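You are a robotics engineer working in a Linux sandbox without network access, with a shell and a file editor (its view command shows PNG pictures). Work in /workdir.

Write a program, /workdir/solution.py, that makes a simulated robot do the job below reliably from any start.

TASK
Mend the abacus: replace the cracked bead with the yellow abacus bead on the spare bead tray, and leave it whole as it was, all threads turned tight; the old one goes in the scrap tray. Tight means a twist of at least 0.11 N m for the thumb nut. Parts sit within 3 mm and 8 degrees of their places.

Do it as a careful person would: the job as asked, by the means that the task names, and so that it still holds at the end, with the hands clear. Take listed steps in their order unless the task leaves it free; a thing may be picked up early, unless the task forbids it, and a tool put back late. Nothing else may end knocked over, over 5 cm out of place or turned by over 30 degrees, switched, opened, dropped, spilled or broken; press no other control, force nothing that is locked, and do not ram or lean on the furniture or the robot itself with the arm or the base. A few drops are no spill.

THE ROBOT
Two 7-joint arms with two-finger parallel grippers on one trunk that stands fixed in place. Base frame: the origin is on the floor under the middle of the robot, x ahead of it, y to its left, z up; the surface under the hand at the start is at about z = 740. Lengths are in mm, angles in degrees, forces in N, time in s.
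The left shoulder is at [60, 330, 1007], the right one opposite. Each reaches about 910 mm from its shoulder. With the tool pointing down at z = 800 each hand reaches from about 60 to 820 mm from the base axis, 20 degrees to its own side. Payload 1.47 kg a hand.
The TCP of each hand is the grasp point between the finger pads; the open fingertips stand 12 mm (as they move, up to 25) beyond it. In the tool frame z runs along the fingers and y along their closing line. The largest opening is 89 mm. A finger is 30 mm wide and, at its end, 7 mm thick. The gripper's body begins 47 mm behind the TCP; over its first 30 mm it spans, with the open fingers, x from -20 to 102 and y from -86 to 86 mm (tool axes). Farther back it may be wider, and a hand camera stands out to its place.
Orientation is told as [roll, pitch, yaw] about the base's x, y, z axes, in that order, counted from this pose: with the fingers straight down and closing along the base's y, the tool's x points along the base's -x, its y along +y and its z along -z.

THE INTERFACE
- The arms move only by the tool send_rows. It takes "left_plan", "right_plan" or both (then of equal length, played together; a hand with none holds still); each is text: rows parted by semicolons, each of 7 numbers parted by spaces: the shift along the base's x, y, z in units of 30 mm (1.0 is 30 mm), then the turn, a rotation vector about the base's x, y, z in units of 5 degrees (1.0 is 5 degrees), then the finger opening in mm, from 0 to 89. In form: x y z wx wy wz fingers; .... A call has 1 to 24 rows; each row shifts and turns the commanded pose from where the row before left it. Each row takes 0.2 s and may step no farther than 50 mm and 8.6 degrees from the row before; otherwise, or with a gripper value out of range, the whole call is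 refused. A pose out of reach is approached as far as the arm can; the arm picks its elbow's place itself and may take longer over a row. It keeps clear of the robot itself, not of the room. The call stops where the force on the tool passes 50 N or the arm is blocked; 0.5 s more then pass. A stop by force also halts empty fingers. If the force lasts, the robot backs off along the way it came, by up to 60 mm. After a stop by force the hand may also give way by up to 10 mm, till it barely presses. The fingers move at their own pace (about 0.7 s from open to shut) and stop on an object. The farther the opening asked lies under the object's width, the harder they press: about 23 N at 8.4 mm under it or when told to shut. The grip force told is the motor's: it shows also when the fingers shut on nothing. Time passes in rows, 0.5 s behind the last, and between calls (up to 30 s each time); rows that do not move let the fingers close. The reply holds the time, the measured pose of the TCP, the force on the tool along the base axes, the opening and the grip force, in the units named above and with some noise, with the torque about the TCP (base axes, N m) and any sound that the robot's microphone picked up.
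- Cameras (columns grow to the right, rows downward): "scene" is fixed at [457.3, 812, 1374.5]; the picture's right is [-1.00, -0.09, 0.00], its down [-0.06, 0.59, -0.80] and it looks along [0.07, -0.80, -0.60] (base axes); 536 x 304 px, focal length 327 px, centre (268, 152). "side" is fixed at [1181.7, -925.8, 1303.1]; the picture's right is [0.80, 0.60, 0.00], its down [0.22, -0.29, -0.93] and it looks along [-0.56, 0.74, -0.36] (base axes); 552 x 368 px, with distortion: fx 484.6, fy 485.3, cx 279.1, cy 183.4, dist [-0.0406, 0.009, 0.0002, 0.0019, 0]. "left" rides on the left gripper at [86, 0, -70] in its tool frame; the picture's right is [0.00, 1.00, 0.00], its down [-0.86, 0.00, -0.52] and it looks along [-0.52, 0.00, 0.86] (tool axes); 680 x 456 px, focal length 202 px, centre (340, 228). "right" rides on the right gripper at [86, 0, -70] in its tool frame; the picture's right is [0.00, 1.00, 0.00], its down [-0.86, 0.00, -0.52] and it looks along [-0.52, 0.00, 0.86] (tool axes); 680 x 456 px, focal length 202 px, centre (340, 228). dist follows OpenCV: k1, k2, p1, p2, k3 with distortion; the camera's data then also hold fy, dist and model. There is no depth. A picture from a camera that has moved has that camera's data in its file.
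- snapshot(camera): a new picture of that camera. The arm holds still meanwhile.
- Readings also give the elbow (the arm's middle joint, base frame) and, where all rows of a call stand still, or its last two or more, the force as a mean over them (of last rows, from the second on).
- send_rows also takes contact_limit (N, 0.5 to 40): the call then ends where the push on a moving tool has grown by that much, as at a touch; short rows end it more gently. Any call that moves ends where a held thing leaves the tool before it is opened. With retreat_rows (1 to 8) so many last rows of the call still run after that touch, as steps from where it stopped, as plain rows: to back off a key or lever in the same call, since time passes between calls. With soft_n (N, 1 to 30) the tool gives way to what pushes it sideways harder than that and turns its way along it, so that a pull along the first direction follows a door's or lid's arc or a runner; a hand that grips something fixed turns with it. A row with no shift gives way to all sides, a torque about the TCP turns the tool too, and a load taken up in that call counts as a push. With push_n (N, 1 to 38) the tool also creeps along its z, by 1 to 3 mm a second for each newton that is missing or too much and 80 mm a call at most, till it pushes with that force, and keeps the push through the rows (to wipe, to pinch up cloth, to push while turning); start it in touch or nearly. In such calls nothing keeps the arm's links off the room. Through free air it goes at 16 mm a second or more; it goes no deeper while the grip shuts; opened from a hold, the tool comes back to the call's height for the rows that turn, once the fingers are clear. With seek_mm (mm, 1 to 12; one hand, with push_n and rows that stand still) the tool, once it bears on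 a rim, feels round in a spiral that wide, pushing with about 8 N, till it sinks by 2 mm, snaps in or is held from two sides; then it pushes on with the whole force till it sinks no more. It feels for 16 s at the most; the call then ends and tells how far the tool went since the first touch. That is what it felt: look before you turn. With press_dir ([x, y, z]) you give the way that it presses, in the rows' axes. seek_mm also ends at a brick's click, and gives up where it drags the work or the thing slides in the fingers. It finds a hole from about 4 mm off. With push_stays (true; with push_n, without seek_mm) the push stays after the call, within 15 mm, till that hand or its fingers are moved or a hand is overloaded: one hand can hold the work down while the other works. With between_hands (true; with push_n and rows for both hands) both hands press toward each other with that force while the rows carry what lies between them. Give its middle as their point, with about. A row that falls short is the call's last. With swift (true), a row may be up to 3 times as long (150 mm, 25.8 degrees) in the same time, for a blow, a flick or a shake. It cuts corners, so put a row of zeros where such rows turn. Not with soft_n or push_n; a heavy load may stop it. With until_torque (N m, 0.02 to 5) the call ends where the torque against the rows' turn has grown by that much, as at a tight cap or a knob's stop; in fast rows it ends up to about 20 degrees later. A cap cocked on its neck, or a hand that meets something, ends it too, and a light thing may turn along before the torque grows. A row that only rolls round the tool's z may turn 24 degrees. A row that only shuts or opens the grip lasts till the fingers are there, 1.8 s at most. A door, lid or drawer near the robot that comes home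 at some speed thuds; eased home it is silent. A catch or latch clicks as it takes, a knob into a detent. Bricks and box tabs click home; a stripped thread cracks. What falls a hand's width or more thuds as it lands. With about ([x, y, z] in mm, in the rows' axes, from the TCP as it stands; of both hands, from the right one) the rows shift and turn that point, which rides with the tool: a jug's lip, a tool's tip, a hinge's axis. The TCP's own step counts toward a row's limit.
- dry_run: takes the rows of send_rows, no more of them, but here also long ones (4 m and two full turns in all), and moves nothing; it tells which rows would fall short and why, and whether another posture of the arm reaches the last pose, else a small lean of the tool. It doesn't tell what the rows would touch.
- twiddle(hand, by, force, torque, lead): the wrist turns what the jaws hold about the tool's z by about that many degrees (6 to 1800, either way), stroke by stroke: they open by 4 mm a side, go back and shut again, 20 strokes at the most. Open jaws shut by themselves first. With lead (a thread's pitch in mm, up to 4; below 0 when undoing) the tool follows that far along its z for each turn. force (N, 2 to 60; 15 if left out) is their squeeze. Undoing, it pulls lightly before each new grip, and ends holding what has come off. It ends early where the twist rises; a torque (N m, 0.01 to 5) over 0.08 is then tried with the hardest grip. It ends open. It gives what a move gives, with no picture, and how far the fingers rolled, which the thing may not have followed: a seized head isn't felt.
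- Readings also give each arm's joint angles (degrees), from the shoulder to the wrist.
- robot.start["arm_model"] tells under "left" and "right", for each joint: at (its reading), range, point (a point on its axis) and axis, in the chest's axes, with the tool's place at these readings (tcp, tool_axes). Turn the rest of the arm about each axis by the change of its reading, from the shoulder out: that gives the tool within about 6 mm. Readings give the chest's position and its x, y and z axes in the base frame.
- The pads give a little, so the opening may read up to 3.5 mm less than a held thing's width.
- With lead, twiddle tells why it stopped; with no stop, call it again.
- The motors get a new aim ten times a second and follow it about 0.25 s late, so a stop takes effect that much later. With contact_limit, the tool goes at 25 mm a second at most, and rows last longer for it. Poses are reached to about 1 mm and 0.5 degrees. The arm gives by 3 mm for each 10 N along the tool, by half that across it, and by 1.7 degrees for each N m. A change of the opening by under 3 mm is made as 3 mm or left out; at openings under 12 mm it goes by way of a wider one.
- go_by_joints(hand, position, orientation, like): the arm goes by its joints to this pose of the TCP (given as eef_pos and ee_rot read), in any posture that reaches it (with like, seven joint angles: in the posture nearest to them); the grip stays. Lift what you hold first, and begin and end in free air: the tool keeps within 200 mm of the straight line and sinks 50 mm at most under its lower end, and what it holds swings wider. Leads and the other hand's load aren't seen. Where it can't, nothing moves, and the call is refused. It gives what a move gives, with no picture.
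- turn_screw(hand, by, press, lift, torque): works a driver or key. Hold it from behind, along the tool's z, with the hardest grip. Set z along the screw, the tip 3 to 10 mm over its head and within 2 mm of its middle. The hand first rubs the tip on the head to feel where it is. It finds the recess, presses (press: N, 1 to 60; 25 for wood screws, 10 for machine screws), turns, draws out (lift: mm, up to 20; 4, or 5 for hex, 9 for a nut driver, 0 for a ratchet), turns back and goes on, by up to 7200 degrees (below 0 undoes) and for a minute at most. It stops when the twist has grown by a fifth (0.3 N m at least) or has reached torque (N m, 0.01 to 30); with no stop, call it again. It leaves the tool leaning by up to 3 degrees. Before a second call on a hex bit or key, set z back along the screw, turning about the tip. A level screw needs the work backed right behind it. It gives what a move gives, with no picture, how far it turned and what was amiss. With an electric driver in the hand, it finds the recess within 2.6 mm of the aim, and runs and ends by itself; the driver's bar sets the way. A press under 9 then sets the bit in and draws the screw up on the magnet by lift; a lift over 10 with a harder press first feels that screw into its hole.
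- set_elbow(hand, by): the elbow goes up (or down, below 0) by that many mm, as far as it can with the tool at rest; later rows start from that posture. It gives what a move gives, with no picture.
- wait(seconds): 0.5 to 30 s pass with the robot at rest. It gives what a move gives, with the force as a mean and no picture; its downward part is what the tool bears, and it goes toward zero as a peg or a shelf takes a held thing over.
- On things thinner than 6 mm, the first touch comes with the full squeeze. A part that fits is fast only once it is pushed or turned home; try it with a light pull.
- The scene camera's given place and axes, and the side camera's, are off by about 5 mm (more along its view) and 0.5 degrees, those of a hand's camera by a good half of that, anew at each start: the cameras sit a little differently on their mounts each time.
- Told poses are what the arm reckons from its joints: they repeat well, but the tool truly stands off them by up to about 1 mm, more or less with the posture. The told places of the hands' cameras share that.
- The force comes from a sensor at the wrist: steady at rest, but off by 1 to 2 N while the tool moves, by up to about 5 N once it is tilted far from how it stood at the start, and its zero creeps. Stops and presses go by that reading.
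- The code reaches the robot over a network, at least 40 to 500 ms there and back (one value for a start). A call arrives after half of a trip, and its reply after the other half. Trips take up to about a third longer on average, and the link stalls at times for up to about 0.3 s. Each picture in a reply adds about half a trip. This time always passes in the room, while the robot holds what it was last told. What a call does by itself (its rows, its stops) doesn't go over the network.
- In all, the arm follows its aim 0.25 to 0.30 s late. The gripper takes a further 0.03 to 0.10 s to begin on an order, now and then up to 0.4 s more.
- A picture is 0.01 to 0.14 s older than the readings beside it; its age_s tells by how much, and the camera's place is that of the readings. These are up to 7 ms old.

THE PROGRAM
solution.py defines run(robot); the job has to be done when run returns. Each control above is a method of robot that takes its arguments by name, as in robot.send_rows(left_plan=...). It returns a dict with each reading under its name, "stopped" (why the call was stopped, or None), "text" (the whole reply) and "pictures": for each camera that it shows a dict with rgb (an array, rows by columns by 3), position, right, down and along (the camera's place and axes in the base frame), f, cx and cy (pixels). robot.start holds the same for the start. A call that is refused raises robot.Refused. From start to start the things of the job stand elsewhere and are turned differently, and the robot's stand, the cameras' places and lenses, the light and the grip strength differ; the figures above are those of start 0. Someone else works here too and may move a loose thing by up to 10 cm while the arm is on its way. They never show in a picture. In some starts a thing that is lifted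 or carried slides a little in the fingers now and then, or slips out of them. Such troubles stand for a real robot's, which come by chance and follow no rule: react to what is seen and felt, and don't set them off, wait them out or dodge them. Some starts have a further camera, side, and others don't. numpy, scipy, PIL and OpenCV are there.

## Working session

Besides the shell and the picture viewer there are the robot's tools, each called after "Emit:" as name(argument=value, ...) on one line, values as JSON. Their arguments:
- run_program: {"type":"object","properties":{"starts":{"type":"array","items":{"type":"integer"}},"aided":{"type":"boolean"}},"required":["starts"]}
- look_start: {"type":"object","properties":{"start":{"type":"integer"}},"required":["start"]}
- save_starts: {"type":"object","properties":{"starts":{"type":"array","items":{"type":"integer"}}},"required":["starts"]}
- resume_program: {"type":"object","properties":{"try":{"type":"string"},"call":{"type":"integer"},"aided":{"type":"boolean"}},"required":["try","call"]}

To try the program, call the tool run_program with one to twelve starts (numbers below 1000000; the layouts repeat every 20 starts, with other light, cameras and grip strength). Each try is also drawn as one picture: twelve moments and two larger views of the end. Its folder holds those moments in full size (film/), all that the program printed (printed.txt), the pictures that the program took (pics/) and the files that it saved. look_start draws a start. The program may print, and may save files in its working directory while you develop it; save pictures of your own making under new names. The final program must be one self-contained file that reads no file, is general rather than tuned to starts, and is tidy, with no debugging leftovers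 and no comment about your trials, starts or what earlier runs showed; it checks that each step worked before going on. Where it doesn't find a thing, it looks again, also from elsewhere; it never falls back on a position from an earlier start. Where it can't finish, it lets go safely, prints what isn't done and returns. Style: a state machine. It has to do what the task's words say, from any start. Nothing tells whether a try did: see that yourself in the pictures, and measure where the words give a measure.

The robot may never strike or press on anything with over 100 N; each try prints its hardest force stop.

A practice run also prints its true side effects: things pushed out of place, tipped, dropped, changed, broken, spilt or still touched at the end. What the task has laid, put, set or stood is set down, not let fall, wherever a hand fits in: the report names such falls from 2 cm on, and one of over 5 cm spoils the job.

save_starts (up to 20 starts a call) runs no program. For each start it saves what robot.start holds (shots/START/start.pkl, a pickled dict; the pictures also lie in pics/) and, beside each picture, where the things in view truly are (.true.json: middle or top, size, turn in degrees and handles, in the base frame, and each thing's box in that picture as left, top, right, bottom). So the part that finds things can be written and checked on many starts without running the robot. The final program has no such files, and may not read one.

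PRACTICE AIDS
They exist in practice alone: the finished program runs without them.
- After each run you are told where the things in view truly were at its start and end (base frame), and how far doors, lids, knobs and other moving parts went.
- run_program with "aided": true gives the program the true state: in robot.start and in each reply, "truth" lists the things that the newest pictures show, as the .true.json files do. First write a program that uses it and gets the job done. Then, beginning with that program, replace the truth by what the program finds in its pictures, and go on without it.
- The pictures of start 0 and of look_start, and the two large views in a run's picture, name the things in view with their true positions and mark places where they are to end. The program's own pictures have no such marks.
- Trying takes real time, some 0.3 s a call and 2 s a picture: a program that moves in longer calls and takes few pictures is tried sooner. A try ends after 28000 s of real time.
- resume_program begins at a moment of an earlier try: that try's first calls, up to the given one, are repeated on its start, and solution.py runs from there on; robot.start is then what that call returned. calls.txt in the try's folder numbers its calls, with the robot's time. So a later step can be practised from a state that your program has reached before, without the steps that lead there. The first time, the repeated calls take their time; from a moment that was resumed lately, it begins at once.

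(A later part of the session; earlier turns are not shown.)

Emit:
run_program(starts=[40,41,42,43,44,46,47,50,53,54], aided=true)

```text
start 40: the program ran to its end; ended at 516 s after 341 calls; force stops 0; side effects: none; picture: runs/011_start40/film.png
truly, at the start (base frame, mm): abacus base middle [633.0, -12.0, 830.0], turned -112.0 degrees; blue abacus bead middle [652.0, 34.0, 773.0], turned -112.0 degrees; blue abacus bead middle [652.0, 34.0, 791.0], turned -112.0 degrees; blue abacus bead middle [652.0, 34.0, 809.0], turned -112.0 degrees; blue abacus bead middle [652.0, 34.0, 827.0], turned -112.0 degrees; yellow abacus bead middle [633.0, -12.0, 773.0], turned -112.0 degrees; yellow abacus bead middle [633.0, -12.0, 791.0], turned -112.0 degrees; yellow abacus bead middle [633.0, -12.0, 809.0], turned -112.0 degrees; yellow abacus bead middle [624.0, 404.0, 753.0], turned -104.0 degrees; green abacus bead middle [614.0, -58.0, 773.0], turned -112.0 degrees; green abacus bead middle [614.0, -58.0, 791.0], turned -112.0 degrees; green abacus bead middle [614.0, -58.0, 809.0], turned -112.0 degrees; green abacus bead middle [614.0, -58.0, 827.0], turned -112.0 degrees; abacus beam middle [633.0, -12.0, 860.0], turned -112.0 degrees; red abacus bead middle [652.0, 34.0, 875.0], turned -112.0 degrees; red abacus bead middle [633.0, -12.0, 875.0], turned -112.0 degrees
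truly, at the end (base frame, mm): abacus base middle [634.0, -13.0, 830.0], turned -111.0 degrees; blue abacus bead middle [652.0, 33.0, 773.0], turned -111.0 degrees; blue abacus bead middle [652.0, 33.0, 791.0], turned -111.0 degrees; blue abacus bead middle [652.0, 33.0, 809.0], turned -111.0 degrees; blue abacus bead middle [652.0, 33.0, 827.0], turned -111.0 degrees; yellow abacus bead middle [634.0, -13.0, 773.0], turned -111.0 degrees; yellow abacus bead middle [634.0, -13.0, 791.0], turned -111.0 degrees; yellow abacus bead middle [634.0, -13.0, 809.0], turned -111.0 degrees; yellow abacus bead middle [634.0, -13.0, 827.0], turned -128.0 degrees; green abacus bead middle [616.0, -60.0, 773.0], turned -111.0 degrees; green abacus bead middle [616.0, -60.0, 791.0], turned -111.0 degrees; green abacus bead middle [616.0, -60.0, 809.0], turned -111.0 degrees; green abacus bead middle [616.0, -60.0, 827.0], turned -111.0 degrees; abacus beam middle [491.0, -174.0, 746.0], turned -89.0 degrees; red abacus bead middle [514.0, 644.0, 749.0], turned 30.0 degrees; red abacus bead middle [587.0, 691.0, 749.0], turned 31.0 degrees
[94] take_off:top rail take_off: the abacus has moved
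[195] take_off:beam take_off: the abacus has moved
[223] take_off:cracked bead take_off: the part slipped out of the fingers
[297] put_on:beam put_on: the abacus has moved
[305] put_on:beam put_on: the abacus has moved
[313] put_on:beam put_on: the abacus has moved
[321] put_on:beam put_on: the abacus has moved
[329] put_on:beam put_on: the abacus has moved
[341] recover:beam Not done: the thumb nut is not in its place; the top rail is not in its place; the first red bead is not in its place; the second red bead is not in its place; the third 
calls 341 clock 515.5 wall 1197

start 41: the program ran to its end; ended at 507 s after 354 calls; force stops 0; side effects: abacus beam is still touched; picture: runs/011_start41/film.png
truly, at the start (base frame, mm): abacus base middle [586.0, 15.0, 830.0], turned -63.0 degrees; blue abacus bead middle [564.0, 59.0, 773.0], turned -63.0 degrees; blue abacus bead middle [564.0, 59.0, 791.0], turned -63.0 degrees; blue abacus bead middle [564.0, 59.0, 809.0], turned -63.0 degrees; blue abacus bead middle [564.0, 59.0, 827.0], turned -63.0 degrees; yellow abacus bead middle [586.0, 15.0, 773.0], turned -63.0 degrees; yellow abacus bead middle [586.0, 15.0, 791.0], turned -63.0 degrees; yellow abacus bead middle [586.0, 15.0, 809.0], turned -63.0 degrees; yellow abacus bead middle [644.0, 393.0, 753.0], turned -80.0 degrees; green abacus bead middle [609.0, -30.0, 773.0], turned -63.0 degrees; green abacus bead middle [609.0, -30.0, 791.0], turned -63.0 degrees; green abacus bead middle [609.0, -30.0, 809.0], turned -63.0 degrees; green abacus bead middle [609.0, -30.0, 827.0], turned -63.0 degrees; abacus beam middle [586.0, 15.0, 860.0], turned -63.0 degrees; red abacus bead middle [564.0, 59.0, 875.0], turned -63.0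 degrees; red abacus bead middle [586.0, 15.0, 875.0], turned -63.0 degrees
truly, at the end (base frame, mm): abacus base middle [585.0, 16.0, 830.0], turned -62.0 degrees; blue abacus bead middle [562.0, 60.0, 773.0], turned -62.0 degrees; blue abacus bead middle [562.0, 60.0, 791.0], turned -62.0 degrees; blue abacus bead middle [562.0, 60.0, 809.0], turned -62.0 degrees; blue abacus bead middle [561.0, 60.0, 827.0], turned -62.0 degrees; yellow abacus bead middle [585.0, 16.0, 773.0], turned -62.0 degrees; yellow abacus bead middle [585.0, 16.0, 791.0], turned -62.0 degrees; yellow abacus bead middle [585.0, 16.0, 809.0], turned -62.0 degrees; yellow abacus bead middle [585.0, 15.0, 827.0], turned -43.0 degrees; green abacus bead middle [608.0, -28.0, 773.0], turned -62.0 degrees; green abacus bead middle [608.0, -28.0, 791.0], turned -62.0 degrees; green abacus bead middle [608.0, -28.0, 809.0], turned -62.0 degrees; green abacus bead middle [608.0, -28.0, 827.0], turned -62.0 degrees; abacus beam middle [585.0, 16.0, 963.0], turned -62.0 degrees; red abacus bead middle [646.0, 534.0, 749.0], turned 15.0 degrees; red abacus bead middle [573.0, 605.0, 749.0], turned 30.0 degrees
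[95] take_off:top rail take_off: the abacus has moved
[194] take_off:beam take_off: the abacus has moved
[308] put_on:beam put_on: the abacus has moved
[319] put_on:beam put_on: the abacus has moved
[330] put_on:beam put_on: the abacus has moved
[341] put_on:beam put_on: the abacus has moved
[352] put_on:beam put_on: the abacus has moved
[354] park:beam while letting go: there is no room to set the beam down
[354] recover:beam Not done: the thumb nut is not in its place; the top rail is not in its place; the first red bead is not in its place; the second red bead is not in its place; the third 
calls 354 clock 507.4 wall 1089

start 42: the program ran to its end; ended at 588 s after 312 calls; force stops 0; side effects: abacus red on the floor; picture: runs/011_start42/film.png
truly, at the start (base frame, mm): abacus base middle [570.0, -96.0, 830.0], turned -130.0 degrees; blue abacus bead middle [602.0, -58.0, 773.0], turned -130.0 degrees; blue abacus bead middle [602.0, -58.0, 791.0], turned -130.0 degrees; blue abacus bead middle [602.0, -58.0, 809.0], turned -130.0 degrees; blue abacus bead middle [602.0, -58.0, 827.0], turned -130.0 degrees; yellow abacus bead middle [570.0, -96.0, 773.0], turned -130.0 degrees; yellow abacus bead middle [570.0, -96.0, 791.0], turned -130.0 degrees; yellow abacus bead middle [570.0, -96.0, 809.0], turned -130.0 degrees; yellow abacus bead middle [617.0, 203.0, 753.0], turned -98.0 degrees; green abacus bead middle [537.0, -134.0, 773.0], turned -130.0 degrees; green abacus bead middle [537.0, -134.0, 791.0], turned -130.0 degrees; green abacus bead middle [537.0, -134.0, 809.0], turned -130.0 degrees; green abacus bead middle [537.0, -134.0, 827.0], turned -130.0 degrees; abacus beam middle [570.0, -96.0, 860.0], turned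 -130.0 degrees; red abacus bead middle [602.0, -58.0, 875.0], turned -130.0 degrees; red abacus bead middle [570.0, -96.0, 875.0], turned -130.0 degrees
truly, at the end (base frame, mm): abacus base middle [570.0, -97.0, 830.0], turned -130.0 degrees; blue abacus bead middle [602.0, -58.0, 773.0], turned -130.0 degrees; blue abacus bead middle [602.0, -58.0, 791.0], turned -130.0 degrees; blue abacus bead middle [602.0, -58.0, 809.0], turned -130.0 degrees; blue abacus bead middle [602.0, -58.0, 827.0], turned -130.0 degrees; yellow abacus bead middle [570.0, -97.0, 773.0], turned -130.0 degrees; yellow abacus bead middle [570.0, -97.0, 791.0], turned -130.0 degrees; yellow abacus bead middle [570.0, -97.0, 809.0], turned -130.0 degrees; yellow abacus bead middle [617.0, 203.0, 753.0], turned -98.0 degrees; green abacus bead middle [537.0, -135.0, 773.0], turned -130.0 degrees; green abacus bead middle [537.0, -135.0, 791.0], turned -130.0 degrees; green abacus bead middle [537.0, -135.0, 809.0], turned -130.0 degrees; green abacus bead middle [537.0, -135.0, 827.0], turned -130.0 degrees; abacus beam middle [570.0, -97.0, 860.0], turned -130.0 degrees; red abacus bead middle [683.0, 342.0, 749.0], turned -180.0 degrees; red abacus bead middle [514.0, 607.0, 749.0], turned -150.0 degrees
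[93] take_off:top rail take_off: the abacus has moved
[172] park:third red bead park: the part slipped out of the fingers
[218] locate:third red bead locate: the third red bead is not to be seen
[244] locate:third red bead locate: the third red bead is not to be seen
[262] locate:third red bead locate: the right arm did not get there: out of reach
[287] locate:third red bead locate: the third red bead is not to be seen
[312] locate:third red bead locate: the third red bead is not to be seen
[312] recover: Not done: the thumb nut is not in its place; the top rail is not in its place; the first red bead is not in its place; the second red bead is not in its place; the third 
calls 312 clock 587.7 wall 1109

start 43: the program ran to its end; ended at 43 s after 24 calls; force stops 0; side effects: none; picture: runs/011_start43/film.png
truly, at the start (base frame, mm): abacus base middle [720.0, 97.0, 830.0], turned -93.0 degrees; blue abacus bead middle [722.0, 147.0, 773.0], turned -93.0 degrees; blue abacus bead middle [722.0, 147.0, 791.0], turned -93.0 degrees; blue abacus bead middle [722.0, 147.0, 809.0], turned -93.0 degrees; blue abacus bead middle [722.0, 147.0, 827.0], turned -93.0 degrees; yellow abacus bead middle [720.0, 97.0, 773.0], turned -93.0 degrees; yellow abacus bead middle [720.0, 97.0, 791.0], turned -93.0 degrees; yellow abacus bead middle [720.0, 97.0, 809.0], turned -93.0 degrees; yellow abacus bead middle [593.0, 382.0, 753.0], turned -66.0 degrees; green abacus bead middle [717.0, 48.0, 773.0], turned -93.0 degrees; green abacus bead middle [717.0, 48.0, 791.0], turned -93.0 degrees; green abacus bead middle [717.0, 48.0, 809.0], turned -93.0 degrees; green abacus bead middle [717.0, 48.0, 827.0], turned -93.0 degrees; abacus beam middle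 [720.0, 97.0, 860.0], turned -93.0 degrees; red abacus bead middle [722.0, 147.0, 875.0], turned -93.0 degrees; red abacus bead middle [720.0, 97.0, 875.0], turned -93.0 degrees
truly, at the end (base frame, mm): abacus base middle [720.0, 97.0, 830.0], turned -93.0 degrees; blue abacus bead middle [722.0, 147.0, 773.0], turned -93.0 degrees; blue abacus bead middle [722.0, 147.0, 791.0], turned -93.0 degrees; blue abacus bead middle [722.0, 147.0, 809.0], turned -93.0 degrees; blue abacus bead middle [722.0, 147.0, 827.0], turned -93.0 degrees; yellow abacus bead middle [720.0, 97.0, 773.0], turned -93.0 degrees; yellow abacus bead middle [720.0, 97.0, 791.0], turned -93.0 degrees; yellow abacus bead middle [720.0, 97.0, 809.0], turned -93.0 degrees; yellow abacus bead middle [593.0, 382.0, 753.0], turned -66.0 degrees; green abacus bead middle [717.0, 48.0, 773.0], turned -93.0 degrees; green abacus bead middle [717.0, 48.0, 791.0], turned -93.0 degrees; green abacus bead middle [717.0, 48.0, 809.0], turned -93.0 degrees; green abacus bead middle [717.0, 48.0, 827.0], turned -93.0 degrees; abacus beam middle [720.0, 97.0, 860.0], turned -93.0 degrees; red abacus bead middle [722.0, 147.0, 875.0], turned -93.0 degrees; red abacus bead middle [720.0, 97.0, 875.0], turned -93.0 degrees
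solution.py:621: RuntimeWarning: overflow encountered in multiply
  distance = lambda free: cv2.distanceTransform(free.astype(np.uint8), cv2.DIST_L2, 5) * grid.cell
[24] fetch_closer:thumb nut fetch_closer: there is no room for the abacus within reach
[24] fetch_closer:thumb nut fetch_closer: there is no room for the abacus within reach
[24] fetch_closer:thumb nut fetch_closer: there is no room for the abacus within reach
[24] fetch_closer:thumb nut fetch_closer: there is no room for the abacus within reach
[24] fetch_closer:thumb nut fetch_closer: there is no room for the abacus within reach
[24] recover: Not done: the cracked bead is not in its place; the spare bead is not in its place
calls 24 clock 42.2 wall 48

start 44: the program ran to its end; ended at 536 s after 349 calls; force stops 0; side effects: none; picture: runs/011_start44/film.png
truly, at the start (base frame, mm): abacus base middle [548.0, 178.0, 830.0], turned -107.0 degrees; blue abacus bead middle [563.0, 226.0, 773.0], turned -107.0 degrees; blue abacus bead middle [563.0, 226.0, 791.0], turned -107.0 degrees; blue abacus bead middle [563.0, 226.0, 809.0], turned -107.0 degrees; blue abacus bead middle [563.0, 226.0, 827.0], turned -107.0 degrees; yellow abacus bead middle [548.0, 178.0, 773.0], turned -107.0 degrees; yellow abacus bead middle [548.0, 178.0, 791.0], turned -107.0 degrees; yellow abacus bead middle [548.0, 178.0, 809.0], turned -107.0 degrees; yellow abacus bead middle [491.0, 375.0, 753.0], turned -90.0 degrees; green abacus bead middle [534.0, 130.0, 773.0], turned -107.0 degrees; green abacus bead middle [534.0, 130.0, 791.0], turned -107.0 degrees; green abacus bead middle [534.0, 130.0, 809.0], turned -107.0 degrees; green abacus bead middle [534.0, 130.0, 827.0], turned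 -107.0 degrees; abacus beam middle [548.0, 178.0, 860.0], turned -107.0 degrees; red abacus bead middle [563.0, 226.0, 875.0], turned -107.0 degrees; red abacus bead middle [548.0, 178.0, 875.0], turned -107.0 degrees
truly, at the end (base frame, mm): abacus base middle [546.0, 179.0, 830.0], turned -107.0 degrees; blue abacus bead middle [561.0, 227.0, 773.0], turned -107.0 degrees; blue abacus bead middle [561.0, 227.0, 791.0], turned -107.0 degrees; blue abacus bead middle [561.0, 227.0, 809.0], turned -107.0 degrees; blue abacus bead middle [561.0, 227.0, 827.0], turned -107.0 degrees; yellow abacus bead middle [546.0, 179.0, 773.0], turned -107.0 degrees; yellow abacus bead middle [546.0, 179.0, 791.0], turned -107.0 degrees; yellow abacus bead middle [546.0, 179.0, 809.0], turned -107.0 degrees; yellow abacus bead middle [546.0, 179.0, 827.0], turned -107.0 degrees; green abacus bead middle [531.0, 131.0, 773.0], turned -107.0 degrees; green abacus bead middle [531.0, 131.0, 791.0], turned -107.0 degrees; green abacus bead middle [531.0, 131.0, 809.0], turned -107.0 degrees; green abacus bead middle [531.0, 131.0, 827.0], turned -107.0 degrees; abacus beam middle [491.0, -42.0, 746.0], turned 135.0 degrees; red abacus bead middle [575.0, 498.0, 749.0], turned -165.0 degrees; red abacus bead middle [731.0, 246.0, 749.0], turned -75.0 degrees
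[92] take_off:top rail take_off: the abacus has moved
[192] take_off:beam take_off: the abacus has moved
[272] pick_up:beam pick_up: the beam has moved
[292] put_on:beam put_on: the abacus has moved
[303] put_on:beam put_on: the abacus has moved
[314] put_on:beam put_on: the abacus has moved
[325] put_on:beam put_on: the abacus has moved
[336] put_on:beam put_on: the abacus has moved
[349] recover:beam Not done: the thumb nut is not in its place; the top rail is not in its place; the first red bead is not in its place; the second red bead is not in its place; the third 
calls 349 clock 536.1 wall 1170

start 46: the program ran to its end; ended at 503 s after 341 calls; force stops 0; side effects: none; picture: runs/011_start46/film.png
truly, at the start (base frame, mm): abacus base middle [647.0, 189.0, 830.0], turned -110.0 degrees; blue abacus bead middle [664.0, 236.0, 773.0], turned -110.0 degrees; blue abacus bead middle [664.0, 236.0, 791.0], turned -110.0 degrees; blue abacus bead middle [664.0, 236.0, 809.0], turned -110.0 degrees; blue abacus bead middle [664.0, 236.0, 827.0], turned -110.0 degrees; yellow abacus bead middle [647.0, 189.0, 773.0], turned -110.0 degrees; yellow abacus bead middle [647.0, 189.0, 791.0], turned -110.0 degrees; yellow abacus bead middle [647.0, 189.0, 809.0], turned -110.0 degrees; yellow abacus bead middle [624.0, 431.0, 753.0], turned -111.0 degrees; green abacus bead middle [630.0, 142.0, 773.0], turned -110.0 degrees; green abacus bead middle [630.0, 142.0, 791.0], turned -110.0 degrees; green abacus bead middle [630.0, 142.0, 809.0], turned -110.0 degrees; green abacus bead middle [630.0, 142.0, 827.0], turned -110.0 degrees; abacus beam middle [647.0, 189.0, 860.0], turned -110.0 degrees; red abacus bead middle [664.0,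 236.0, 875.0], turned -110.0 degrees; red abacus bead middle [647.0, 189.0, 875.0], turned -110.0 degrees
truly, at the end (base frame, mm): abacus base middle [646.0, 188.0, 830.0], turned -109.0 degrees; blue abacus bead middle [663.0, 236.0, 773.0], turned -109.0 degrees; blue abacus bead middle [663.0, 236.0, 791.0], turned -109.0 degrees; blue abacus bead middle [663.0, 236.0, 809.0], turned -109.0 degrees; blue abacus bead middle [663.0, 236.0, 827.0], turned -109.0 degrees; yellow abacus bead middle [646.0, 188.0, 773.0], turned -109.0 degrees; yellow abacus bead middle [646.0, 188.0, 791.0], turned -109.0 degrees; yellow abacus bead middle [646.0, 188.0, 809.0], turned -109.0 degrees; yellow abacus bead middle [647.0, 189.0, 827.0], turned -155.0 degrees; green abacus bead middle [630.0, 141.0, 773.0], turned -109.0 degrees; green abacus bead middle [630.0, 141.0, 791.0], turned -109.0 degrees; green abacus bead middle [630.0, 141.0, 809.0], turned -109.0 degrees; green abacus bead middle [630.0, 141.0, 827.0], turned -109.0 degrees; abacus beam middle [514.0, 18.0, 746.0], turned 90.0 degrees; red abacus bead middle [528.0, 690.0, 749.0], turned -150.0 degrees; red abacus bead middle [612.0, 715.0, 749.0], turned -150.0 degrees
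[96] take_off:top rail take_off: the abacus has moved
[195] take_off:beam take_off: the abacus has moved
[284] put_on:beam put_on: the abacus has moved
[295] put_on:beam put_on: the abacus has moved
[306] put_on:beam put_on: the abacus has moved
[317] put_on:beam put_on: the abacus has moved
[328] put_on:beam put_on: the abacus has moved
[341] recover:beam Not done: the thumb nut is not in its place; the top rail is not in its place; the first red bead is not in its place; the second red bead is not in its place; the third 
calls 341 clock 503.2 wall 1150

start 47: the program ran to its end; ended at 510 s after 332 calls; force stops 0; side effects: abacus beam is still touched; picture: runs/011_start47/film.png
truly, at the start (base frame, mm): abacus base middle [545.0, -53.0, 830.0], turned -157.0 degrees; blue abacus bead middle [591.0, -34.0, 773.0], turned -157.0 degrees; blue abacus bead middle [591.0, -34.0, 791.0], turned -157.0 degrees; blue abacus bead middle [591.0, -34.0, 809.0], turned -157.0 degrees; blue abacus bead middle [591.0, -34.0, 827.0], turned -157.0 degrees; yellow abacus bead middle [545.0, -53.0, 773.0], turned -157.0 degrees; yellow abacus bead middle [545.0, -53.0, 791.0], turned -157.0 degrees; yellow abacus bead middle [545.0, -53.0, 809.0], turned -157.0 degrees; yellow abacus bead middle [585.0, 300.0, 753.0], turned -76.0 degrees; green abacus bead middle [498.0, -72.0, 773.0], turned -157.0 degrees; green abacus bead middle [498.0, -72.0, 791.0], turned -157.0 degrees; green abacus bead middle [498.0, -72.0, 809.0], turned -157.0 degrees; green abacus bead middle [498.0, -72.0, 827.0], turned -157.0 degrees; abacus beam middle [545.0, -53.0, 860.0], turned -157.0 degrees; red abacus bead middle [591.0, -34.0, 875.0], turned -157.0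 degrees; red abacus bead middle [545.0, -53.0, 875.0], turned -157.0 degrees
truly, at the end (base frame, mm): abacus base middle [544.0, -53.0, 830.0], turned -157.0 degrees; blue abacus bead middle [590.0, -33.0, 773.0], turned -157.0 degrees; blue abacus bead middle [590.0, -33.0, 791.0], turned -157.0 degrees; blue abacus bead middle [590.0, -33.0, 809.0], turned -157.0 degrees; blue abacus bead middle [590.0, -33.0, 827.0], turned -157.0 degrees; yellow abacus bead middle [544.0, -53.0, 773.0], turned -157.0 degrees; yellow abacus bead middle [544.0, -53.0, 791.0], turned -157.0 degrees; yellow abacus bead middle [544.0, -53.0, 809.0], turned -157.0 degrees; yellow abacus bead middle [544.0, -54.0, 827.0], turned -138.0 degrees; green abacus bead middle [498.0, -73.0, 773.0], turned -157.0 degrees; green abacus bead middle [498.0, -73.0, 791.0], turned -157.0 degrees; green abacus bead middle [498.0, -73.0, 809.0], turned -157.0 degrees; green abacus bead middle [498.0, -73.0, 827.0], turned -157.0 degrees; abacus beam middle [544.0, -52.0, 964.0], turned -156.0 degrees; red abacus bead middle [538.0, 114.0, 749.0], turned -180.0 degrees; red abacus bead middle [465.0, 642.0, 749.0], turned 180.0 degrees
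[96] take_off:top rail take_off: the abacus has moved
[195] take_off:beam take_off: the abacus has moved
[286] put_on:beam put_on: the abacus has moved
[297] put_on:beam put_on: the abacus has moved
[308] put_on:beam put_on: the abacus has moved
[319] put_on:beam put_on: the abacus has moved
[330] put_on:beam put_on: the abacus has moved
[332] park:beam while letting go: there is no room to set the beam down
[332] recover:beam Not done: the thumb nut is not in its place; the top rail is not in its place; the first red bead is not in its place; the second red bead is not in its place; the third 
calls 332 clock 509.5 wall 1094

start 50: the program ran to its end; ended at 18232 s after 12530 calls; force stops 0; side effects: none; picture: runs/011_start50/film.png
truly, at the start (base frame, mm): abacus base middle [492.0, -8.0, 830.0], turned -101.0 degrees; blue abacus bead middle [502.0, 41.0, 773.0], turned -101.0 degrees; blue abacus bead middle [502.0, 41.0, 791.0], turned -101.0 degrees; blue abacus bead middle [502.0, 41.0, 809.0], turned -101.0 degrees; blue abacus bead middle [502.0, 41.0, 827.0], turned -101.0 degrees; yellow abacus bead middle [492.0, -8.0, 773.0], turned -101.0 degrees; yellow abacus bead middle [492.0, -8.0, 791.0], turned -101.0 degrees; yellow abacus bead middle [492.0, -8.0, 809.0], turned -101.0 degrees; yellow abacus bead middle [487.0, 381.0, 753.0], turned -104.0 degrees; green abacus bead middle [482.0, -57.0, 773.0], turned -101.0 degrees; green abacus bead middle [482.0, -57.0, 791.0], turned -101.0 degrees; green abacus bead middle [482.0, -57.0, 809.0], turned -101.0 degrees; green abacus bead middle [482.0, -57.0, 827.0], turned -101.0 degrees; abacus beam middle [492.0, -8.0, 860.0], turned -101.0 degrees; red abacus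 bead middle [502.0, 41.0, 875.0], turned -101.0 degrees; red abacus bead middle [492.0, -8.0, 875.0], turned -101.0 degrees
truly, at the end (base frame, mm): abacus base middle [492.0, -8.0, 830.0], turned -101.0 degrees; blue abacus bead middle [502.0, 41.0, 773.0], turned -101.0 degrees; blue abacus bead middle [502.0, 41.0, 791.0], turned -101.0 degrees; blue abacus bead middle [502.0, 41.0, 809.0], turned -101.0 degrees; blue abacus bead middle [502.0, 41.0, 827.0], turned -102.0 degrees; yellow abacus bead middle [492.0, -8.0, 773.0], turned -101.0 degrees; yellow abacus bead middle [492.0, -8.0, 791.0], turned -101.0 degrees; yellow abacus bead middle [492.0, -8.0, 809.0], turned -101.0 degrees; yellow abacus bead middle [487.0, 381.0, 753.0], turned -104.0 degrees; green abacus bead middle [482.0, -57.0, 773.0], turned -101.0 degrees; green abacus bead middle [482.0, -57.0, 791.0], turned -101.0 degrees; green abacus bead middle [482.0, -57.0, 809.0], turned -101.0 degrees; green abacus bead middle [482.0, -57.0, 827.0], turned -101.0 degrees; abacus beam middle [479.0, 642.0, 746.0], turned 45.0 degrees; red abacus bead middle [621.0, 127.0, 749.0], turned 31.0 degrees; red abacus bead middle [573.0, 498.0, 749.0], turned 15.0 degrees
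[94] take_off:top rail take_off: the abacus has moved
[193] take_off:beam take_off: the abacus has moved
[5866] park:cracked bead park: the cracked bead did not touch down
[6308] park:cracked bead park: the cracked bead does not lie right in the fingers
[12247] park:cracked bead park: the cracked bead does not lie right in the fingers
[12508] park:cracked bead park: the cracked bead does not lie right in the fingers
[12516] park:cracked bead park: the cracked bead does not lie right in the fingers
[12530] recover:cracked bead Not done: the thumb nut is not in its place; the top rail is not in its place; the first red bead is not in its place; the second red bead is not in its place; the third 
calls 12530 clock 18231.8 wall 23298

start 53: the program ran to its end; ended at 539 s after 390 calls; force stops 0; side effects: none; picture: runs/011_start53/film.png
truly, at the start (base frame, mm): abacus base middle [627.0, -65.0, 830.0], turned -62.0 degrees; blue abacus bead middle [603.0, -21.0, 773.0], turned -62.0 degrees; blue abacus bead middle [603.0, -21.0, 791.0], turned -62.0 degrees; blue abacus bead middle [603.0, -21.0, 809.0], turned -62.0 degrees; blue abacus bead middle [603.0, -21.0, 827.0], turned -62.0 degrees; yellow abacus bead middle [627.0, -65.0, 773.0], turned -62.0 degrees; yellow abacus bead middle [627.0, -65.0, 791.0], turned -62.0 degrees; yellow abacus bead middle [627.0, -65.0, 809.0], turned -62.0 degrees; yellow abacus bead middle [700.0, 299.0, 753.0], turned -97.0 degrees; green abacus bead middle [650.0, -109.0, 773.0], turned -62.0 degrees; green abacus bead middle [650.0, -109.0, 791.0], turned -62.0 degrees; green abacus bead middle [650.0, -109.0, 809.0], turned -62.0 degrees; green abacus bead middle [650.0, -109.0, 827.0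], turned -62.0 degrees; abacus beam middle [627.0, -65.0, 860.0], turned -62.0 degrees; red abacus bead middle [603.0, -21.0, 875.0], turned -62.0 degrees; red abacus bead middle [627.0, -65.0, 875.0], turned -62.0 degrees
truly, at the end (base frame, mm): abacus base middle [627.0, -66.0, 830.0], turned -61.0 degrees; blue abacus bead middle [603.0, -22.0, 773.0], turned -61.0 degrees; blue abacus bead middle [603.0, -22.0, 791.0], turned -61.0 degrees; blue abacus bead middle [603.0, -22.0, 809.0], turned -61.0 degrees; blue abacus bead middle [603.0, -22.0, 827.0], turned -61.0 degrees; yellow abacus bead middle [627.0, -66.0, 773.0], turned -61.0 degrees; yellow abacus bead middle [627.0, -66.0, 791.0], turned -61.0 degrees; yellow abacus bead middle [627.0, -66.0, 809.0], turned -61.0 degrees; yellow abacus bead middle [700.0, 299.0, 753.0], turned -97.0 degrees; green abacus bead middle [651.0, -109.0, 773.0], turned -61.0 degrees; green abacus bead middle [651.0, -109.0, 791.0], turned -61.0 degrees; green abacus bead middle [651.0, -109.0, 809.0], turned -61.0 degrees; green abacus bead middle [651.0, -109.0, 827.0], turned -61.0 degrees; abacus beam middle [627.0, -66.0, 860.0], turned -62.0 degrees; red abacus bead middle [561.0, -593.0, 749.0], turned 150.0 degrees; red abacus bead middle [729.0, -258.0, 749.0], turned 15.0 degrees
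[95] park:thumb nut park: the thumb nut does not lie right in the fingers
[117] take_off:top rail take_off: the abacus has moved
[215] take_off:beam take_off: the part slipped out of the fingers
[220] locate:beam locate: the abacus has moved
[254] find_abacus: find_abacus: the abacus is not to be seen
[288] find_abacus: find_abacus: the abacus is not to be seen
[322] find_abacus: find_abacus: the abacus is not to be seen
[356] find_abacus: find_abacus: the abacus is not to be seen
[390] find_abacus: find_abacus: the abacus is not to be seen
[390] recover: Not done: the thumb nut is not in its place; the top rail is not in its place; the first red bead is not in its place; the second red bead is not in its place; the third 
calls 390 clock 539.0 wall 1068

start 54: the program ran to its end; ended at 350 s after 279 calls; force stops 0; side effects: none; picture: runs/011_start54/film.png
truly, at the start (base frame, mm): abacus base middle [405.0, -131.0, 830.0], turned -49.0 degrees; blue abacus bead middle [373.0, -93.0, 773.0], turned -49.0 degrees; blue abacus bead middle [373.0, -93.0, 791.0], turned -49.0 degrees; blue abacus bead middle [373.0, -93.0, 809.0], turned -49.0 degrees; blue abacus bead middle [373.0, -93.0, 827.0], turned -49.0 degrees; yellow abacus bead middle [405.0, -131.0, 773.0], turned -49.0 degrees; yellow abacus bead middle [405.0, -131.0, 791.0], turned -49.0 degrees; yellow abacus bead middle [405.0, -131.0, 809.0], turned -49.0 degrees; yellow abacus bead middle [497.0, 243.0, 753.0], turned -111.0 degrees; green abacus bead middle [438.0, -168.0, 773.0], turned -49.0 degrees; green abacus bead middle [438.0, -168.0, 791.0], turned -49.0 degrees; green abacus bead middle [438.0, -168.0, 809.0], turned -49.0 degrees; green abacus bead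 middle [438.0, -168.0, 827.0], turned -49.0 degrees; abacus beam middle [405.0, -131.0, 860.0], turned -49.0 degrees; red abacus bead middle [373.0, -93.0, 875.0], turned -49.0 degrees; red abacus bead middle [405.0, -131.0, 875.0], turned -49.0 degrees
truly, at the end (base frame, mm): abacus base middle [405.0, -131.0, 830.0], turned -50.0 degrees; blue abacus bead middle [373.0, -92.0, 773.0], turned -50.0 degrees; blue abacus bead middle [373.0, -92.0, 791.0], turned -50.0 degrees; blue abacus bead middle [373.0, -92.0, 809.0], turned -50.0 degrees; blue abacus bead middle [373.0, -92.0, 827.0], turned -50.0 degrees; yellow abacus bead middle [405.0, -131.0, 773.0], turned -50.0 degrees; yellow abacus bead middle [405.0, -131.0, 791.0], turned -50.0 degrees; yellow abacus bead middle [405.0, -131.0, 809.0], turned -50.0 degrees; yellow abacus bead middle [497.0, 243.0, 753.0], turned -111.0 degrees; green abacus bead middle [437.0, -169.0, 773.0], turned -50.0 degrees; green abacus bead middle [437.0, -169.0, 791.0], turned -50.0 degrees; green abacus bead middle [437.0, -169.0, 809.0], turned -50.0 degrees; green abacus bead middle [437.0, -169.0, 827.0], turned -50.0 degrees; abacus beam middle [405.0, -130.0, 860.0], turned -50.0 degrees; red abacus bead middle [373.0, -92.0, 875.0], turned -50.0 degrees; red abacus bead middle [405.0, -130.0, 875.0], turned -50.0 degrees
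[96] take_off:top rail take_off: the abacus has moved
[132] find_abacus:top rail find_abacus: the abacus is not to be seen
[166] find_abacus:top rail find_abacus: the abacus is not to be seen
[200] find_abacus:top rail find_abacus: the abacus is not to be seen
[234] find_abacus:top rail find_abacus: the abacus is not to be seen
[268] find_abacus:top rail find_abacus: the abacus is not to be seen
[279] recover:top rail Not done: the thumb nut is not in its place; the top rail is not in its place; the cracked bead is not in its place; the spare bead is not in its place; the nut is not ti
calls 279 clock 350.4 wall 911
```

```bash
cd /workdir && du -sh runs/011_* && df -h . | tail -1 && cat runs/011_start40/notes.txt | cut -c1-190 | sed -n 1,260p
```

```text
44M	runs/011_start40
44M	runs/011_start41
47M	runs/011_start42
10M	runs/011_start43
48M	runs/011_start44
48M	runs/011_start46
40M	runs/011_start47
1.6G	runs/011_start50
67M	runs/011_start53
52M	runs/011_start54
/dev/vda        252G  3.8G   78G   5% /
[0 0s] == find_abacus: None wall 0
[4 8s]    measure_abacus True [630.9 -13.2 739.8] -22.6 s0.80
[4 8s] == survey: left wall 9
[6 10s]    measure_abacus True [631.1 -13.1 739.7] -22.5 s0.80
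[14 23s]    sight_scrap_tray [ 582.6 -261.4  740. ]
[14 23s]    sight_scrap_tray False
[14 23s]    sight_scrap_tray False
[14 23s]    sight_scrap_tray False
[14 23s]    sight_scrap_tray False
[14 23s]    calibrate_camera ('left', [-1.79, 1.16, 0.1, 0.58, 0.2, 0.45], array([632.5, -13.1, 739.5]))
[17 32s]    sight_scrap_tray [ 589.7 -259.8  740. ]
[19 34s]    refine spare bead [628.1 404.2 744. ] 0.0 s1.00
[19 34s]    sight_scrap_tray False
[21 37s]    sight_scrap_tray False
[23 40s]    sight_scrap_tray False
[23 40s] == unscrew:thumb nut left wall 45
[27 49s]    measure_abacus True [632.5 -13.  739.6] -23.0 s0.87
[29 51s]    measure_abacus True [632.3 -12.9 739.7] -23.0 s0.87
[31 54s]    feel False to [632.3 -12.9 940.7] at [633.1 -12.7 940.6] F[ 0.2 -0.8  0.4]
[33 58s]    roll 300 False at [633.  -13.1 941.2] hd 119 F[ 0.5 -1.8  0.2] Tz 0.01
[35 62s]    roll -300 False at [632.8 -12.8 942.8] hd -181 F[ 0.1 -0.4  0.2] Tz 0.00
[37 67s]    roll 300 False at [633.2 -13.1 943.8] hd 119 F[ 0.9 -0.5 -0.3] Tz -0.01
[39 71s]    roll -300 False at [633.1 -12.5 943.8] hd -181 F[ 0.2 -0.4  0.5] Tz 0.00
[41 75s]    roll 300 False at [633.  -13.4 945. ] hd 119 F[ 0.2 -2.8  0.2] Tz -0.01
[43 80s]    roll -300 False at [632.9 -13.  944. ] hd -181 F[ 0.5 -0.5  0.5] Tz 0.00
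[45 84s]    roll 300 False at [633.5 -12.6 944.8] hd 119 F[ 1.1 -1.2  0.8] Tz -0.02
[47 88s]    roll -300 False at [633.2 -12.3 944.7] hd -181 F[ 0.  -0.3  0. ] Tz 0.01
[49 92s]    roll 300 False at [632.7 -12.7 946.4] hd 119 F[-0.1 -0.7  0.3] Tz 0.00
[50 94s]    feel True to [632.3 -12.9 952.9] at [632.7 -12.7 946.4] F[ 0.  -0.3 -0.3]
[53 98s]    roll -300 False at [633.1 -12.9 945.9] hd -181 F[-0.1 -0.1  0.2] Tz -0.01
[55 103s]    roll 300 False at [633.2 -13.5 947.1] hd 119 F[-0.1 -2.6 -0.3] Tz -0.02
[56 104s]    feel True to [632.3 -12.9 954.6] at [633.3 -12.2 947.1] F[ 0.6 -0.1 -1.5]
[59 109s]    roll -300 False at [633.1 -12.5 946.9] hd -181 F[0.4 0.1 0.3] Tz 0.00
[61 114s]    roll 300 False at [633.2 -13.1 947.3] hd 119 F[-0.2  0.2 -0.3] Tz 0.01
[62 115s]    feel True to [632.3 -12.9 955. ] at [633.3 -13.1 947.3] F[ 0.2 -0.1  0.2]
[65 121s]    roll -300 False at [632.9 -13.1 948.2] hd -181 F[0.1 0.  0.1] Tz -0.01
[67 125s]    roll 300 False at [632.8 -13.1 949.4] hd 119 F[ 0.3 -0.1  0.4] Tz 0.00
[68 127s]    feel False to [632.3 -12.9 957.3] at [633.  -13.1 956.9] F[-0.1 -0.6  0.1]
[69 128s]    feel False to [632.3 -12.9 962.8] at [633.  -13.3 962.3] F[ 0.1  0.  -0.1]
[70 128s]    measure_held True [-0.1 -0.  32.5] [0.1 0.  0.2] s0.88
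[70 128s]    measure_abacus True [633.5 -13.5 739.3] -22.1 s0.88
[70 128s] == park:thumb nut left wall 513
[74 136s]    measure_held True [ 0.2 -0.3 32.2] [0.1 0.  0.2] s0.86
[77 140s]    measure_held True [ 0.6 -0.4 32. ] [0.1 0.  0.2] s0.93
[78 143s]    feel False to [513.7 102.2 779.2] at [514.  101.9 779. ] F[ 0.2 -0.2  0.3]
[79 145s]    feel True to [513.7 102.2 765.2] at [514.1 101.9 772.4] F[0.  0.2 0.6]
[81 147s]    feel False to [513.7 102.2 794.4] at [514.3 101.9 794.3] F[ 0.1 -0.2  0.5]
[82 149s] == take_off:top rail left wall 538
[87 154s]    measure_abacus True [633.5 -14.2 739.1] -22.1 s0.91
[89 155s]    measure_abacus True [633.6 -14.  739. ] -22.1 s0.92
[91 158s]    feel False to [633.6 -14.  924. ] at [633.8 -14.2 923.7] F[ 0.2 -0.2  0.4]
[93 161s]    feel False to [633.6 -14.  955.6] at [633.8 -14.1 955.5] F[ 0.  -0.5 -0.6]
[94 161s]    measure_held True [-0.1 -0.7 27.1] [-0.2  0.   0.1] s0.97
[94 161s]    measure_abacus False [633.6 -14.  739. ] -22.1 s0.00
[94 161s] PRINT take_off: the abacus has moved
[94 161s] == recover:top rail left wall 563
[95 162s]    feel False to [633.8 -14.1 962. ] at [633.9 -14.1 961.5] F[ 0.2  0.  -0.4]
[96 163s] == find_abacus:top rail left wall 566
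[100 166s]    measure_abacus True [633.7 -13.4 739.8] -22.1 s0.83
[100 166s] == park:top rail left wall 574
[102 170s]    measure_held True [ 0.4  0.1 28.8] [ 0.7 -0.   0.4] s0.84
[105 173s]    measure_held True [-0.4  0.  30. ] [-0.   0.   0.5] s0.94
[106 176s]    feel False to [681.2 234.1 775.8] at [682.4 234.3 775.8] F[-0.1 -0.2  0.1]
[107 177s]    feel True to [681.2 234.1 761.8] at [681.5 234.  768.8] F[ 0.2 -0.3  0.5]
[109 180s]    feel False to [681.2 234.1 790.8] at [681.4 234.8 791.2] F[-0.1  0.  -0.1]
[110 182s] == take_off:first red bead left wall 595
[115 188s]    measure_abacus True [633.1 -14.1 739.6] -22.1 s0.95
[117 191s]    feel False to [651.9  32.2 938.6] at [651.9  32.3 938. ] F[0.  0.  0.7]
[118 191s]    measure_abacus True [632.9 -14.1 739.7] -22.1 s0.90
[120 194s]    feel False to [651.8  32.2 893.7] at [652.4  32.3 893.1] F[-0.1 -0.2  0.5]
[122 199s]    feel False to [651.8  32.2 957. ] at [652.3  32.8 955.7] F[ 0.1 -0.1  0.2]
[123 199s]    measure_held True [ 0.1 -0.4 27.1] [ 0.2 -0.  -0. ] s1.00
[123 199s]    measure_abacus True [632.9 -13.8 739.8] -22.2 s0.88
[123 199s] == park:first red bead left wall 630
[126 205s]    measure_held True [ 0.2 -0.  21.8] [ 0.3  0.  -0. ] s0.98
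[131 212s]    measure_held True [ 0.   0.2 22.6] [ 0.1 -0.  -0. ] s1.00
[132 215s]    feel False to [513.7 641.8 768.8] at [513.8 642.3 769.1] F[ 0.1 -0.3  0.3]
[133 216s]    feel True to [513.7 641.8 754.8] at [514.2 642.3 763.9] F[0.  0.1 0.6]
[135 219s]    feel False to [513.7 641.8 785.9] at [514.  642.2 785.9] F[ 0.  -0.2  0.1]
[136 221s] == take_off:second red bead left wall 657
[140 228s]    measure_abacus True [633.5 -14.2 739.8] -22.2 s0.94
[142 231s]    feel False to [633.5 -14.2 938.8] at [633.4 -14.4 937.7] F[ 0.2  0.1 -0.1]
[143 231s]    measure_abacus True [633.5 -14.6 740.2] -22.2 s0.91
[145 235s]    feel False to [633.5 -14.6 894.2] at [634.1 -14.4 893.5] F[-0.1 -0.3  0.3]
[147 240s]    feel False to [633.5 -14.6 957.9] at [634.1 -15.5 957. ] F[ 0.2 -0.1  0.1]
[148 240s]    measure_held True [ 0.1 -0.4 27.3] [ 0.2 -0.1 -0.1] s1.00
[148 240s]    measure_abacus True [633.9 -14.6 740.2] -22.1 s0.83
[148 240s] == park:second red bead left wall 729
[151 246s]    measure_held True [ 0.   0.2 27.4] [ 0.1 -0.1 -0.1] s0.92
[154 248s]    measure_held True [ 0.2  0.3 27.6] [ 0.1 -0.1 -0.1] s0.76
[155 251s]    feel False to [585.8 690.1 774.4] at [586.4 689.3 773.8] F[0.1 0.2 0.4]
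[156 253s]    feel True to [585.8 690.1 760.4] at [587.3 689.4 767.6] F[-0.3  0.1  0.2]
[158 256s]    feel False to [585.8 690.1 789.6] at [587.1 689.3 789.7] F[0.  0.  0.1]
[159 258s] == take_off:third red bead left wall 753
[163 267s]    measure_abacus True [634.4 -14.8 740. ] -22.1 s0.83
[165 269s]    feel False to [615.6 -61.2 939. ] at [615.9 -61.2 938.9] F[-0.1  0.   0.2]
[166 269s]    measure_abacus True [634.4 -14.9 739.9] -22.2 s0.88
[168 273s]    feel False to [615.5 -61.2 893.9] at [615.6 -61.2 893.4] F[ 0.2 -0.2  0.1]
[170 278s]    feel False to [615.5 -61.2 957.3] at [616.  -61.7 956.4] F[ 0.3  0.  -0.4]
[171 278s]    measure_held True [-0.4 -0.3 27.1] [-0.1 -0.   0.1] s1.00
[171 278s]    measure_abacus True [634.5 -14.4 739.7] -22.1 s0.82
[171 278s] == park:third red bead left wall 809
[174 284s]    measure_held True [ 0.2  0.1 27.3] [-0.1 -0.   0.1] s0.92
[177 288s]    measure_held True [ 0.5  0.2 27. ] [ 0.  -0.   0.1] s1.00
[178 291s]    feel False to [681.9 534.1 774.3] at [682.1 534.2 773.4] F[-0.1 -0.2  0.1]
[179 293s]    feel True to [681.9 534.1 760.3] at [682.2 534.6 767.1] F[ 0.2 -0.3  0.5]
[181 296s]    feel False to [681.9 534.1 789.1] at [681.7 534.1 788.8] F[-0.4 -0.2 -0.3]
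[182 297s] == take_off:beam left wall 833
[187 304s]    measure_abacus True [633.9 -14.6 739.9] -22.1 s0.86
[189 307s]    feel False to [633.9 -14.6 925.9] at [633.8 -15.  925.9] F[-0.2 -0.2  0.5]
[190 307s]    measure_abacus True [634.1 -14.5 739.7] -22.1 s0.86
[192 311s]    feel False to [634.1 -14.5 880.7] at [634.8 -14.2 880. ] F[0.1 0.1 0.3]
[194 316s]    feel False to [634.1 -14.5 956.9] at [634.3 -14.3 957.2] F[-0.1  0.  -0.3]
[195 316s]    measure_held True [ 0.8 -0.8 26.6] [-0.1 -0.   0.2] s0.93
[195 316s]    measure_abacus False [634.1 -14.5 739.7] -22.1 s0.00
[195 316s] PRINT take_off: the abacus has moved
[195 316s] == recover:beam left wall 887
[196 317s]    feel False to [634.3 -14.3 962. ] at [634.9 -14.4 962.5] F[-0.1 -0.4 -0.3]
[197 318s] == find_abacus:beam left wall 891
[201 321s]    measure_abacus True [633.6 -14.3 739.8] -22.1 s0.86
[201 321s] == park:beam left wall 900
[203 326s]    measure_held True [ 0.7 -0.3 29.2] [ 1.1 -0.   0.6] s0.87
[206 328s]    measure_held True [ 0.1  0.3 30.9] [0.  0.  0.6] s0.95
[207 331s]    feel False to [585.4 556.9 776.2] at [585.8 557.4 776.1] F[ 0.3  0.2 -0.4]
[208 332s]    feel True to [585.4 556.9 762.2] at [585.8 557.4 770.2] F[-0.3 -0.1  0.7]
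[210 335s]    feel False to [585.4 556.9 792.2] at [585.6 557.5 792.8] F[ 0.2 -0.1  0. ]
[211 337s] == take_off:cracked bead left wall 923
[216 344s]    measure_abacus True [633.3 -14.1 739.8] -22.1 s0.89
[218 348s]    feel False to [629.  -12.4 893.9] at [628.8 -12.2 892.7] F[ 0.1 -0.3  0.1]
[219 348s]    measure_abacus True [632.9 -14.  739.2] -22.1 s0.89
[221 352s]    feel False to [628.7 -12.2 848.3] at [629.  -12.4 847.7] F[ 0.2 -0.3  0.6]
[223 357s] PRINT take_off: the part slipped out of the fingers
[223 357s] == recover:cracked bead left wall 962
[225 362s]    feel False to [627.5 -12.2 962. ] at [627.8 -11.8 962. ] F[ 0.  -0.2  0.2]
[226 362s] == locate:cracked bead left wall 969
[228 364s]    measure_abacus True [633.  -13.8 739.7] -22.1 s0.87
[228 364s]    height_over_seat ('cracked bead', 1.0)
[228 364s] == take_off:cracked bead left wall 971
[230 365s]    measure_abacus True [633.1 -13.8 739.7] -22.1 s0.88
[232 370s]    feel False to [628.8 -12.1 893.8] at [628.4 -11.9 892.7] F[ 0.  -0.4  0.6]
[233 370s]    measure_abacus True [632.8 -14.1 739.1] -22.0 s0.89
[235 374s]    feel False to [628.5 -12.4 848.2] at [628.2 -12.2 847.4] F[-0.1 -0.5  0.6]
[238 381s]    feel False to [628.5 -12.4 959.7] at [628.6 -12.4 960.1] F[ 0.1 -0.5  0. ]
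[239 381s]    measure_held True [-13.7  -0.   27.4] [ 0.2  0.2 -0. ] s0.50
[239 381s]    measure_abacus True [633.  -13.2 739.7] -22.0 s0.93
[239 381s] == scrap:cracked bead left wall 1000
[242 384s]    measure_held True [-13.3   0.   27. ] [ 0.2  0.2 -0. ] s0.72
[242 384s]    sight_scrap_tray [ 587.9 -258.8  740. ]
[245 388s]    measure_held True [-13.9  -0.7  26.7] [ 0.2  0.2 -0. ] s0.57
[246 390s]    feel False to [ 584.6 -255.5  780.7] at [ 584.7 -256.1  781. ] F[ 0.3 -0.6 -0.2]
[247 392s]    feel True to [ 584.6 -255.5  766.7] at [ 585.2 -255.9  773.7] F[ 0.5 -0.3  0.8]
[249 395s]    feel False to [ 584.6 -255.5  795.7] at [ 585.  -255.7  795.6] F[-0.1 -0.1  0.6]
[253 400s]    sight_scrap_tray [ 589.8 -258.4  740. ]
[253 400s]    refine cracked bead [ 588.5 -259.6  743.9] 0.0 s0.96
[253 400s] == pick_up:spare bead left wall 1022
[255 405s]    refine spare bead [623.8 402.5 744. ] 0.0 s1.00
[258 410s]    refine spare bead [623.8 402.  744. ] 0.0 s1.00
[260 413s]    feel False to [619.2 402.  775.1] at [620.4 401.2 775.4] F[-0.1 -0.4  0.1]
[261 413s]    refine spare bead [623.9 401.7 744. ] 0.0 s1.00
[264 416s]    measure_held True [-15.1   0.5  28. ] [ 0.1 -0.1  0.2] s1.00
[264 416s] == put_on:spare bead left wall 1038
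[268 421s]    measure_held True [-15.1  -0.1  27.7] [ 0.1 -0.1  0.2] s1.00
[268 421s]    measure_abacus True [632.7 -13.8 739.6] -22.0 s0.88
[270 422s]    measure_held True [-14.7   0.1  27.6] [ 0.1 -0.1  0.2] s0.81
[270 422s]    measure_abacus True [632.8 -13.3 739.7] -22.0 s0.92
[272 426s]    feel True to [629.2 -11.8 928.7] at [629.6 -12.  939.9] F[-0.1 -0.5  0.3]
[273 428s]    feel False to [629.2 -11.8 928.7] at [629.  -12.3 928.7] F[ 0.3 -0.4  0.4]
[274 432s]    feel False to [629.2 -11.8 852.7] at [629.2 -12.1 851.5] F[ 0.1 -0.2  0.4]
[275 434s]    feel True to [629.2 -11.8 842.7] at [629.6 -12.3 848.6] F[-0.1 -0.1  1. ]
[275 434s]    lower_onto True off [ 0.4 -0.5 -0.1] F[-0.1 -0.1  1. ]
[277 436s]    feel False to [629.2 -11.8 870.6] at [629.4 -11.5 870.8] F[ 0.2 -0.7  0.7]
[281 440s]    measure_abacus True [633.4 -14.  739.7] -22.1 s0.91
[281 440s]    height_over_seat ('spare bead', 1.5)
[281 440s] == pick_up:beam left wall 1092
[284 445s]    refine beam [587.2 558.3 739.3] -44.8 s0.94
[284 445s]    refine beam [552.7 523.6 740. ] -44.8 s0.60
[284 445s]    refine beam [621.3 592.7 740. ] -44.8 s0.55
[284 445s]    refine beam [517.8 488.6 740. ] -44.9 s0.48
[284 445s]    refine beam [651.8 623.4 740. ] -44.7 s0.53
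[287 448s]    refine beam [586.9 557.9 739.4] -44.8 s0.86
[289 451s]    feel False to [586.9 557.9 766.4] at [587.3 557.9 766.1] F[0.2 0.1 0.2]
[290 451s]    refine beam [586.7 557.8 739.6] -44.8 s0.94
[293 454s]    measure_held True [-0.9  0.3 26.6] [ 0.2 -0.2  0.5] s0.95
[293 454s] == put_on:beam left wall 1106
[297 462s]    measure_held True [-0.8 -0.4 26.5] [ 0.4 -0.2  0.5] s0.92
[297 462s]    measure_abacus False [633.4 -14.  739.7] -22.1 s0.00
[297 462s] PRINT put_on: the abacus has moved
[297 462s] == recover:beam left wall 1117
[298 463s] == find_abacus:beam left wall 1119
[302 467s]    measure_abacus True [633.6 -13.7 739.9] -22.0 s0.89
[302 467s] == put_on:beam left wall 1126
[305 472s]    measure_held True [-0.8 -0.8 28.2] [ 0.3 -0.2  0.4] s0.90
[305 472s]    measure_abacus False [633.6 -13.7 739.9] -22.0 s0.00
[305 472s] PRINT put_on: the abacus has moved
[305 472s] == recover:beam left wall 1133
[306 474s] == find_abacus:beam left wall 1135
[310 477s]    measure_abacus True [633.5 -13.6 739.8] -22.0 s0.87
[310 477s] == put_on:beam left wall 1141
[313 482s]    measure_held True [-0.7 -0.5 28.9] [ 0.3 -0.2  0.5] s0.93
[313 482s]    measure_abacus False [633.5 -13.6 739.8] -22.0 s0.00
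[313 482s] PRINT put_on: the abacus has moved
[313 482s] == recover:beam left wall 1149
[314 483s] == find_abacus:beam left wall 1150
[318 486s]    measure_abacus True [633.7 -13.8 739.8] -22.0 s0.87
[318 486s] == put_on:beam left wall 1156
[321 490s]    measure_held True [-0.6 -0.2 28.8] [ 0.3 -0.2  0.6] s0.91
[321 490s]    measure_abacus False [633.7 -13.8 739.8] -22.0 s0.00
[321 490s] PRINT put_on: the abacus has moved
[321 490s] == recover:beam left wall 1163
[322 492s] == find_abacus:beam left wall 1165
[326 496s]    measure_abacus True [633.4 -13.6 739.8] -22.0 s0.88
[326 496s] == put_on:beam left wall 1171
[329 500s]    measure_held True [-0.9 -0.4 29.3] [ 0.3 -0.2  0.5] s0.93
[329 500s]    measure_abacus False [633.4 -13.6 739.8] -22.0 s0.00
[329 500s] PRINT put_on: the abacus has moved
[329 500s] == give_up:beam left wall 1177
[329 500s] == recover:beam left wall 1177
[330 501s] == park:beam left wall 1178
[332 503s]    measure_held True [-0.7 -0.8 28.5] [ 0.3 -0.2  0.4] s0.91
[335 506s]    measure_held True [-0.7 -0.7 28.8] [ 0.3 -0.2  0.5] s0.95
[336 509s]    feel False to [ 489.2 -174.6  775.5] at [ 489.3 -174.3  775. ] F[ 0.1 -0.2 -0.1]
[337 510s]    feel True to [ 489.2 -174.6  761.5] at [ 489.4 -174.8  768.7] F[ 0.3 -0.2  0.9]
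[339 513s]    feel False to [ 489.2 -174.6  790.7] at [ 489.1 -174.5  790.7] F[-0.1 -0.1  0.3]
[340 515s] == recover:beam left wall 1196
[341 516s] PRINT Not done: the thumb nut is not in its place; the top rail is not in its place; the first red bead is not in its place; the second red bead is not in its place; the third red
```

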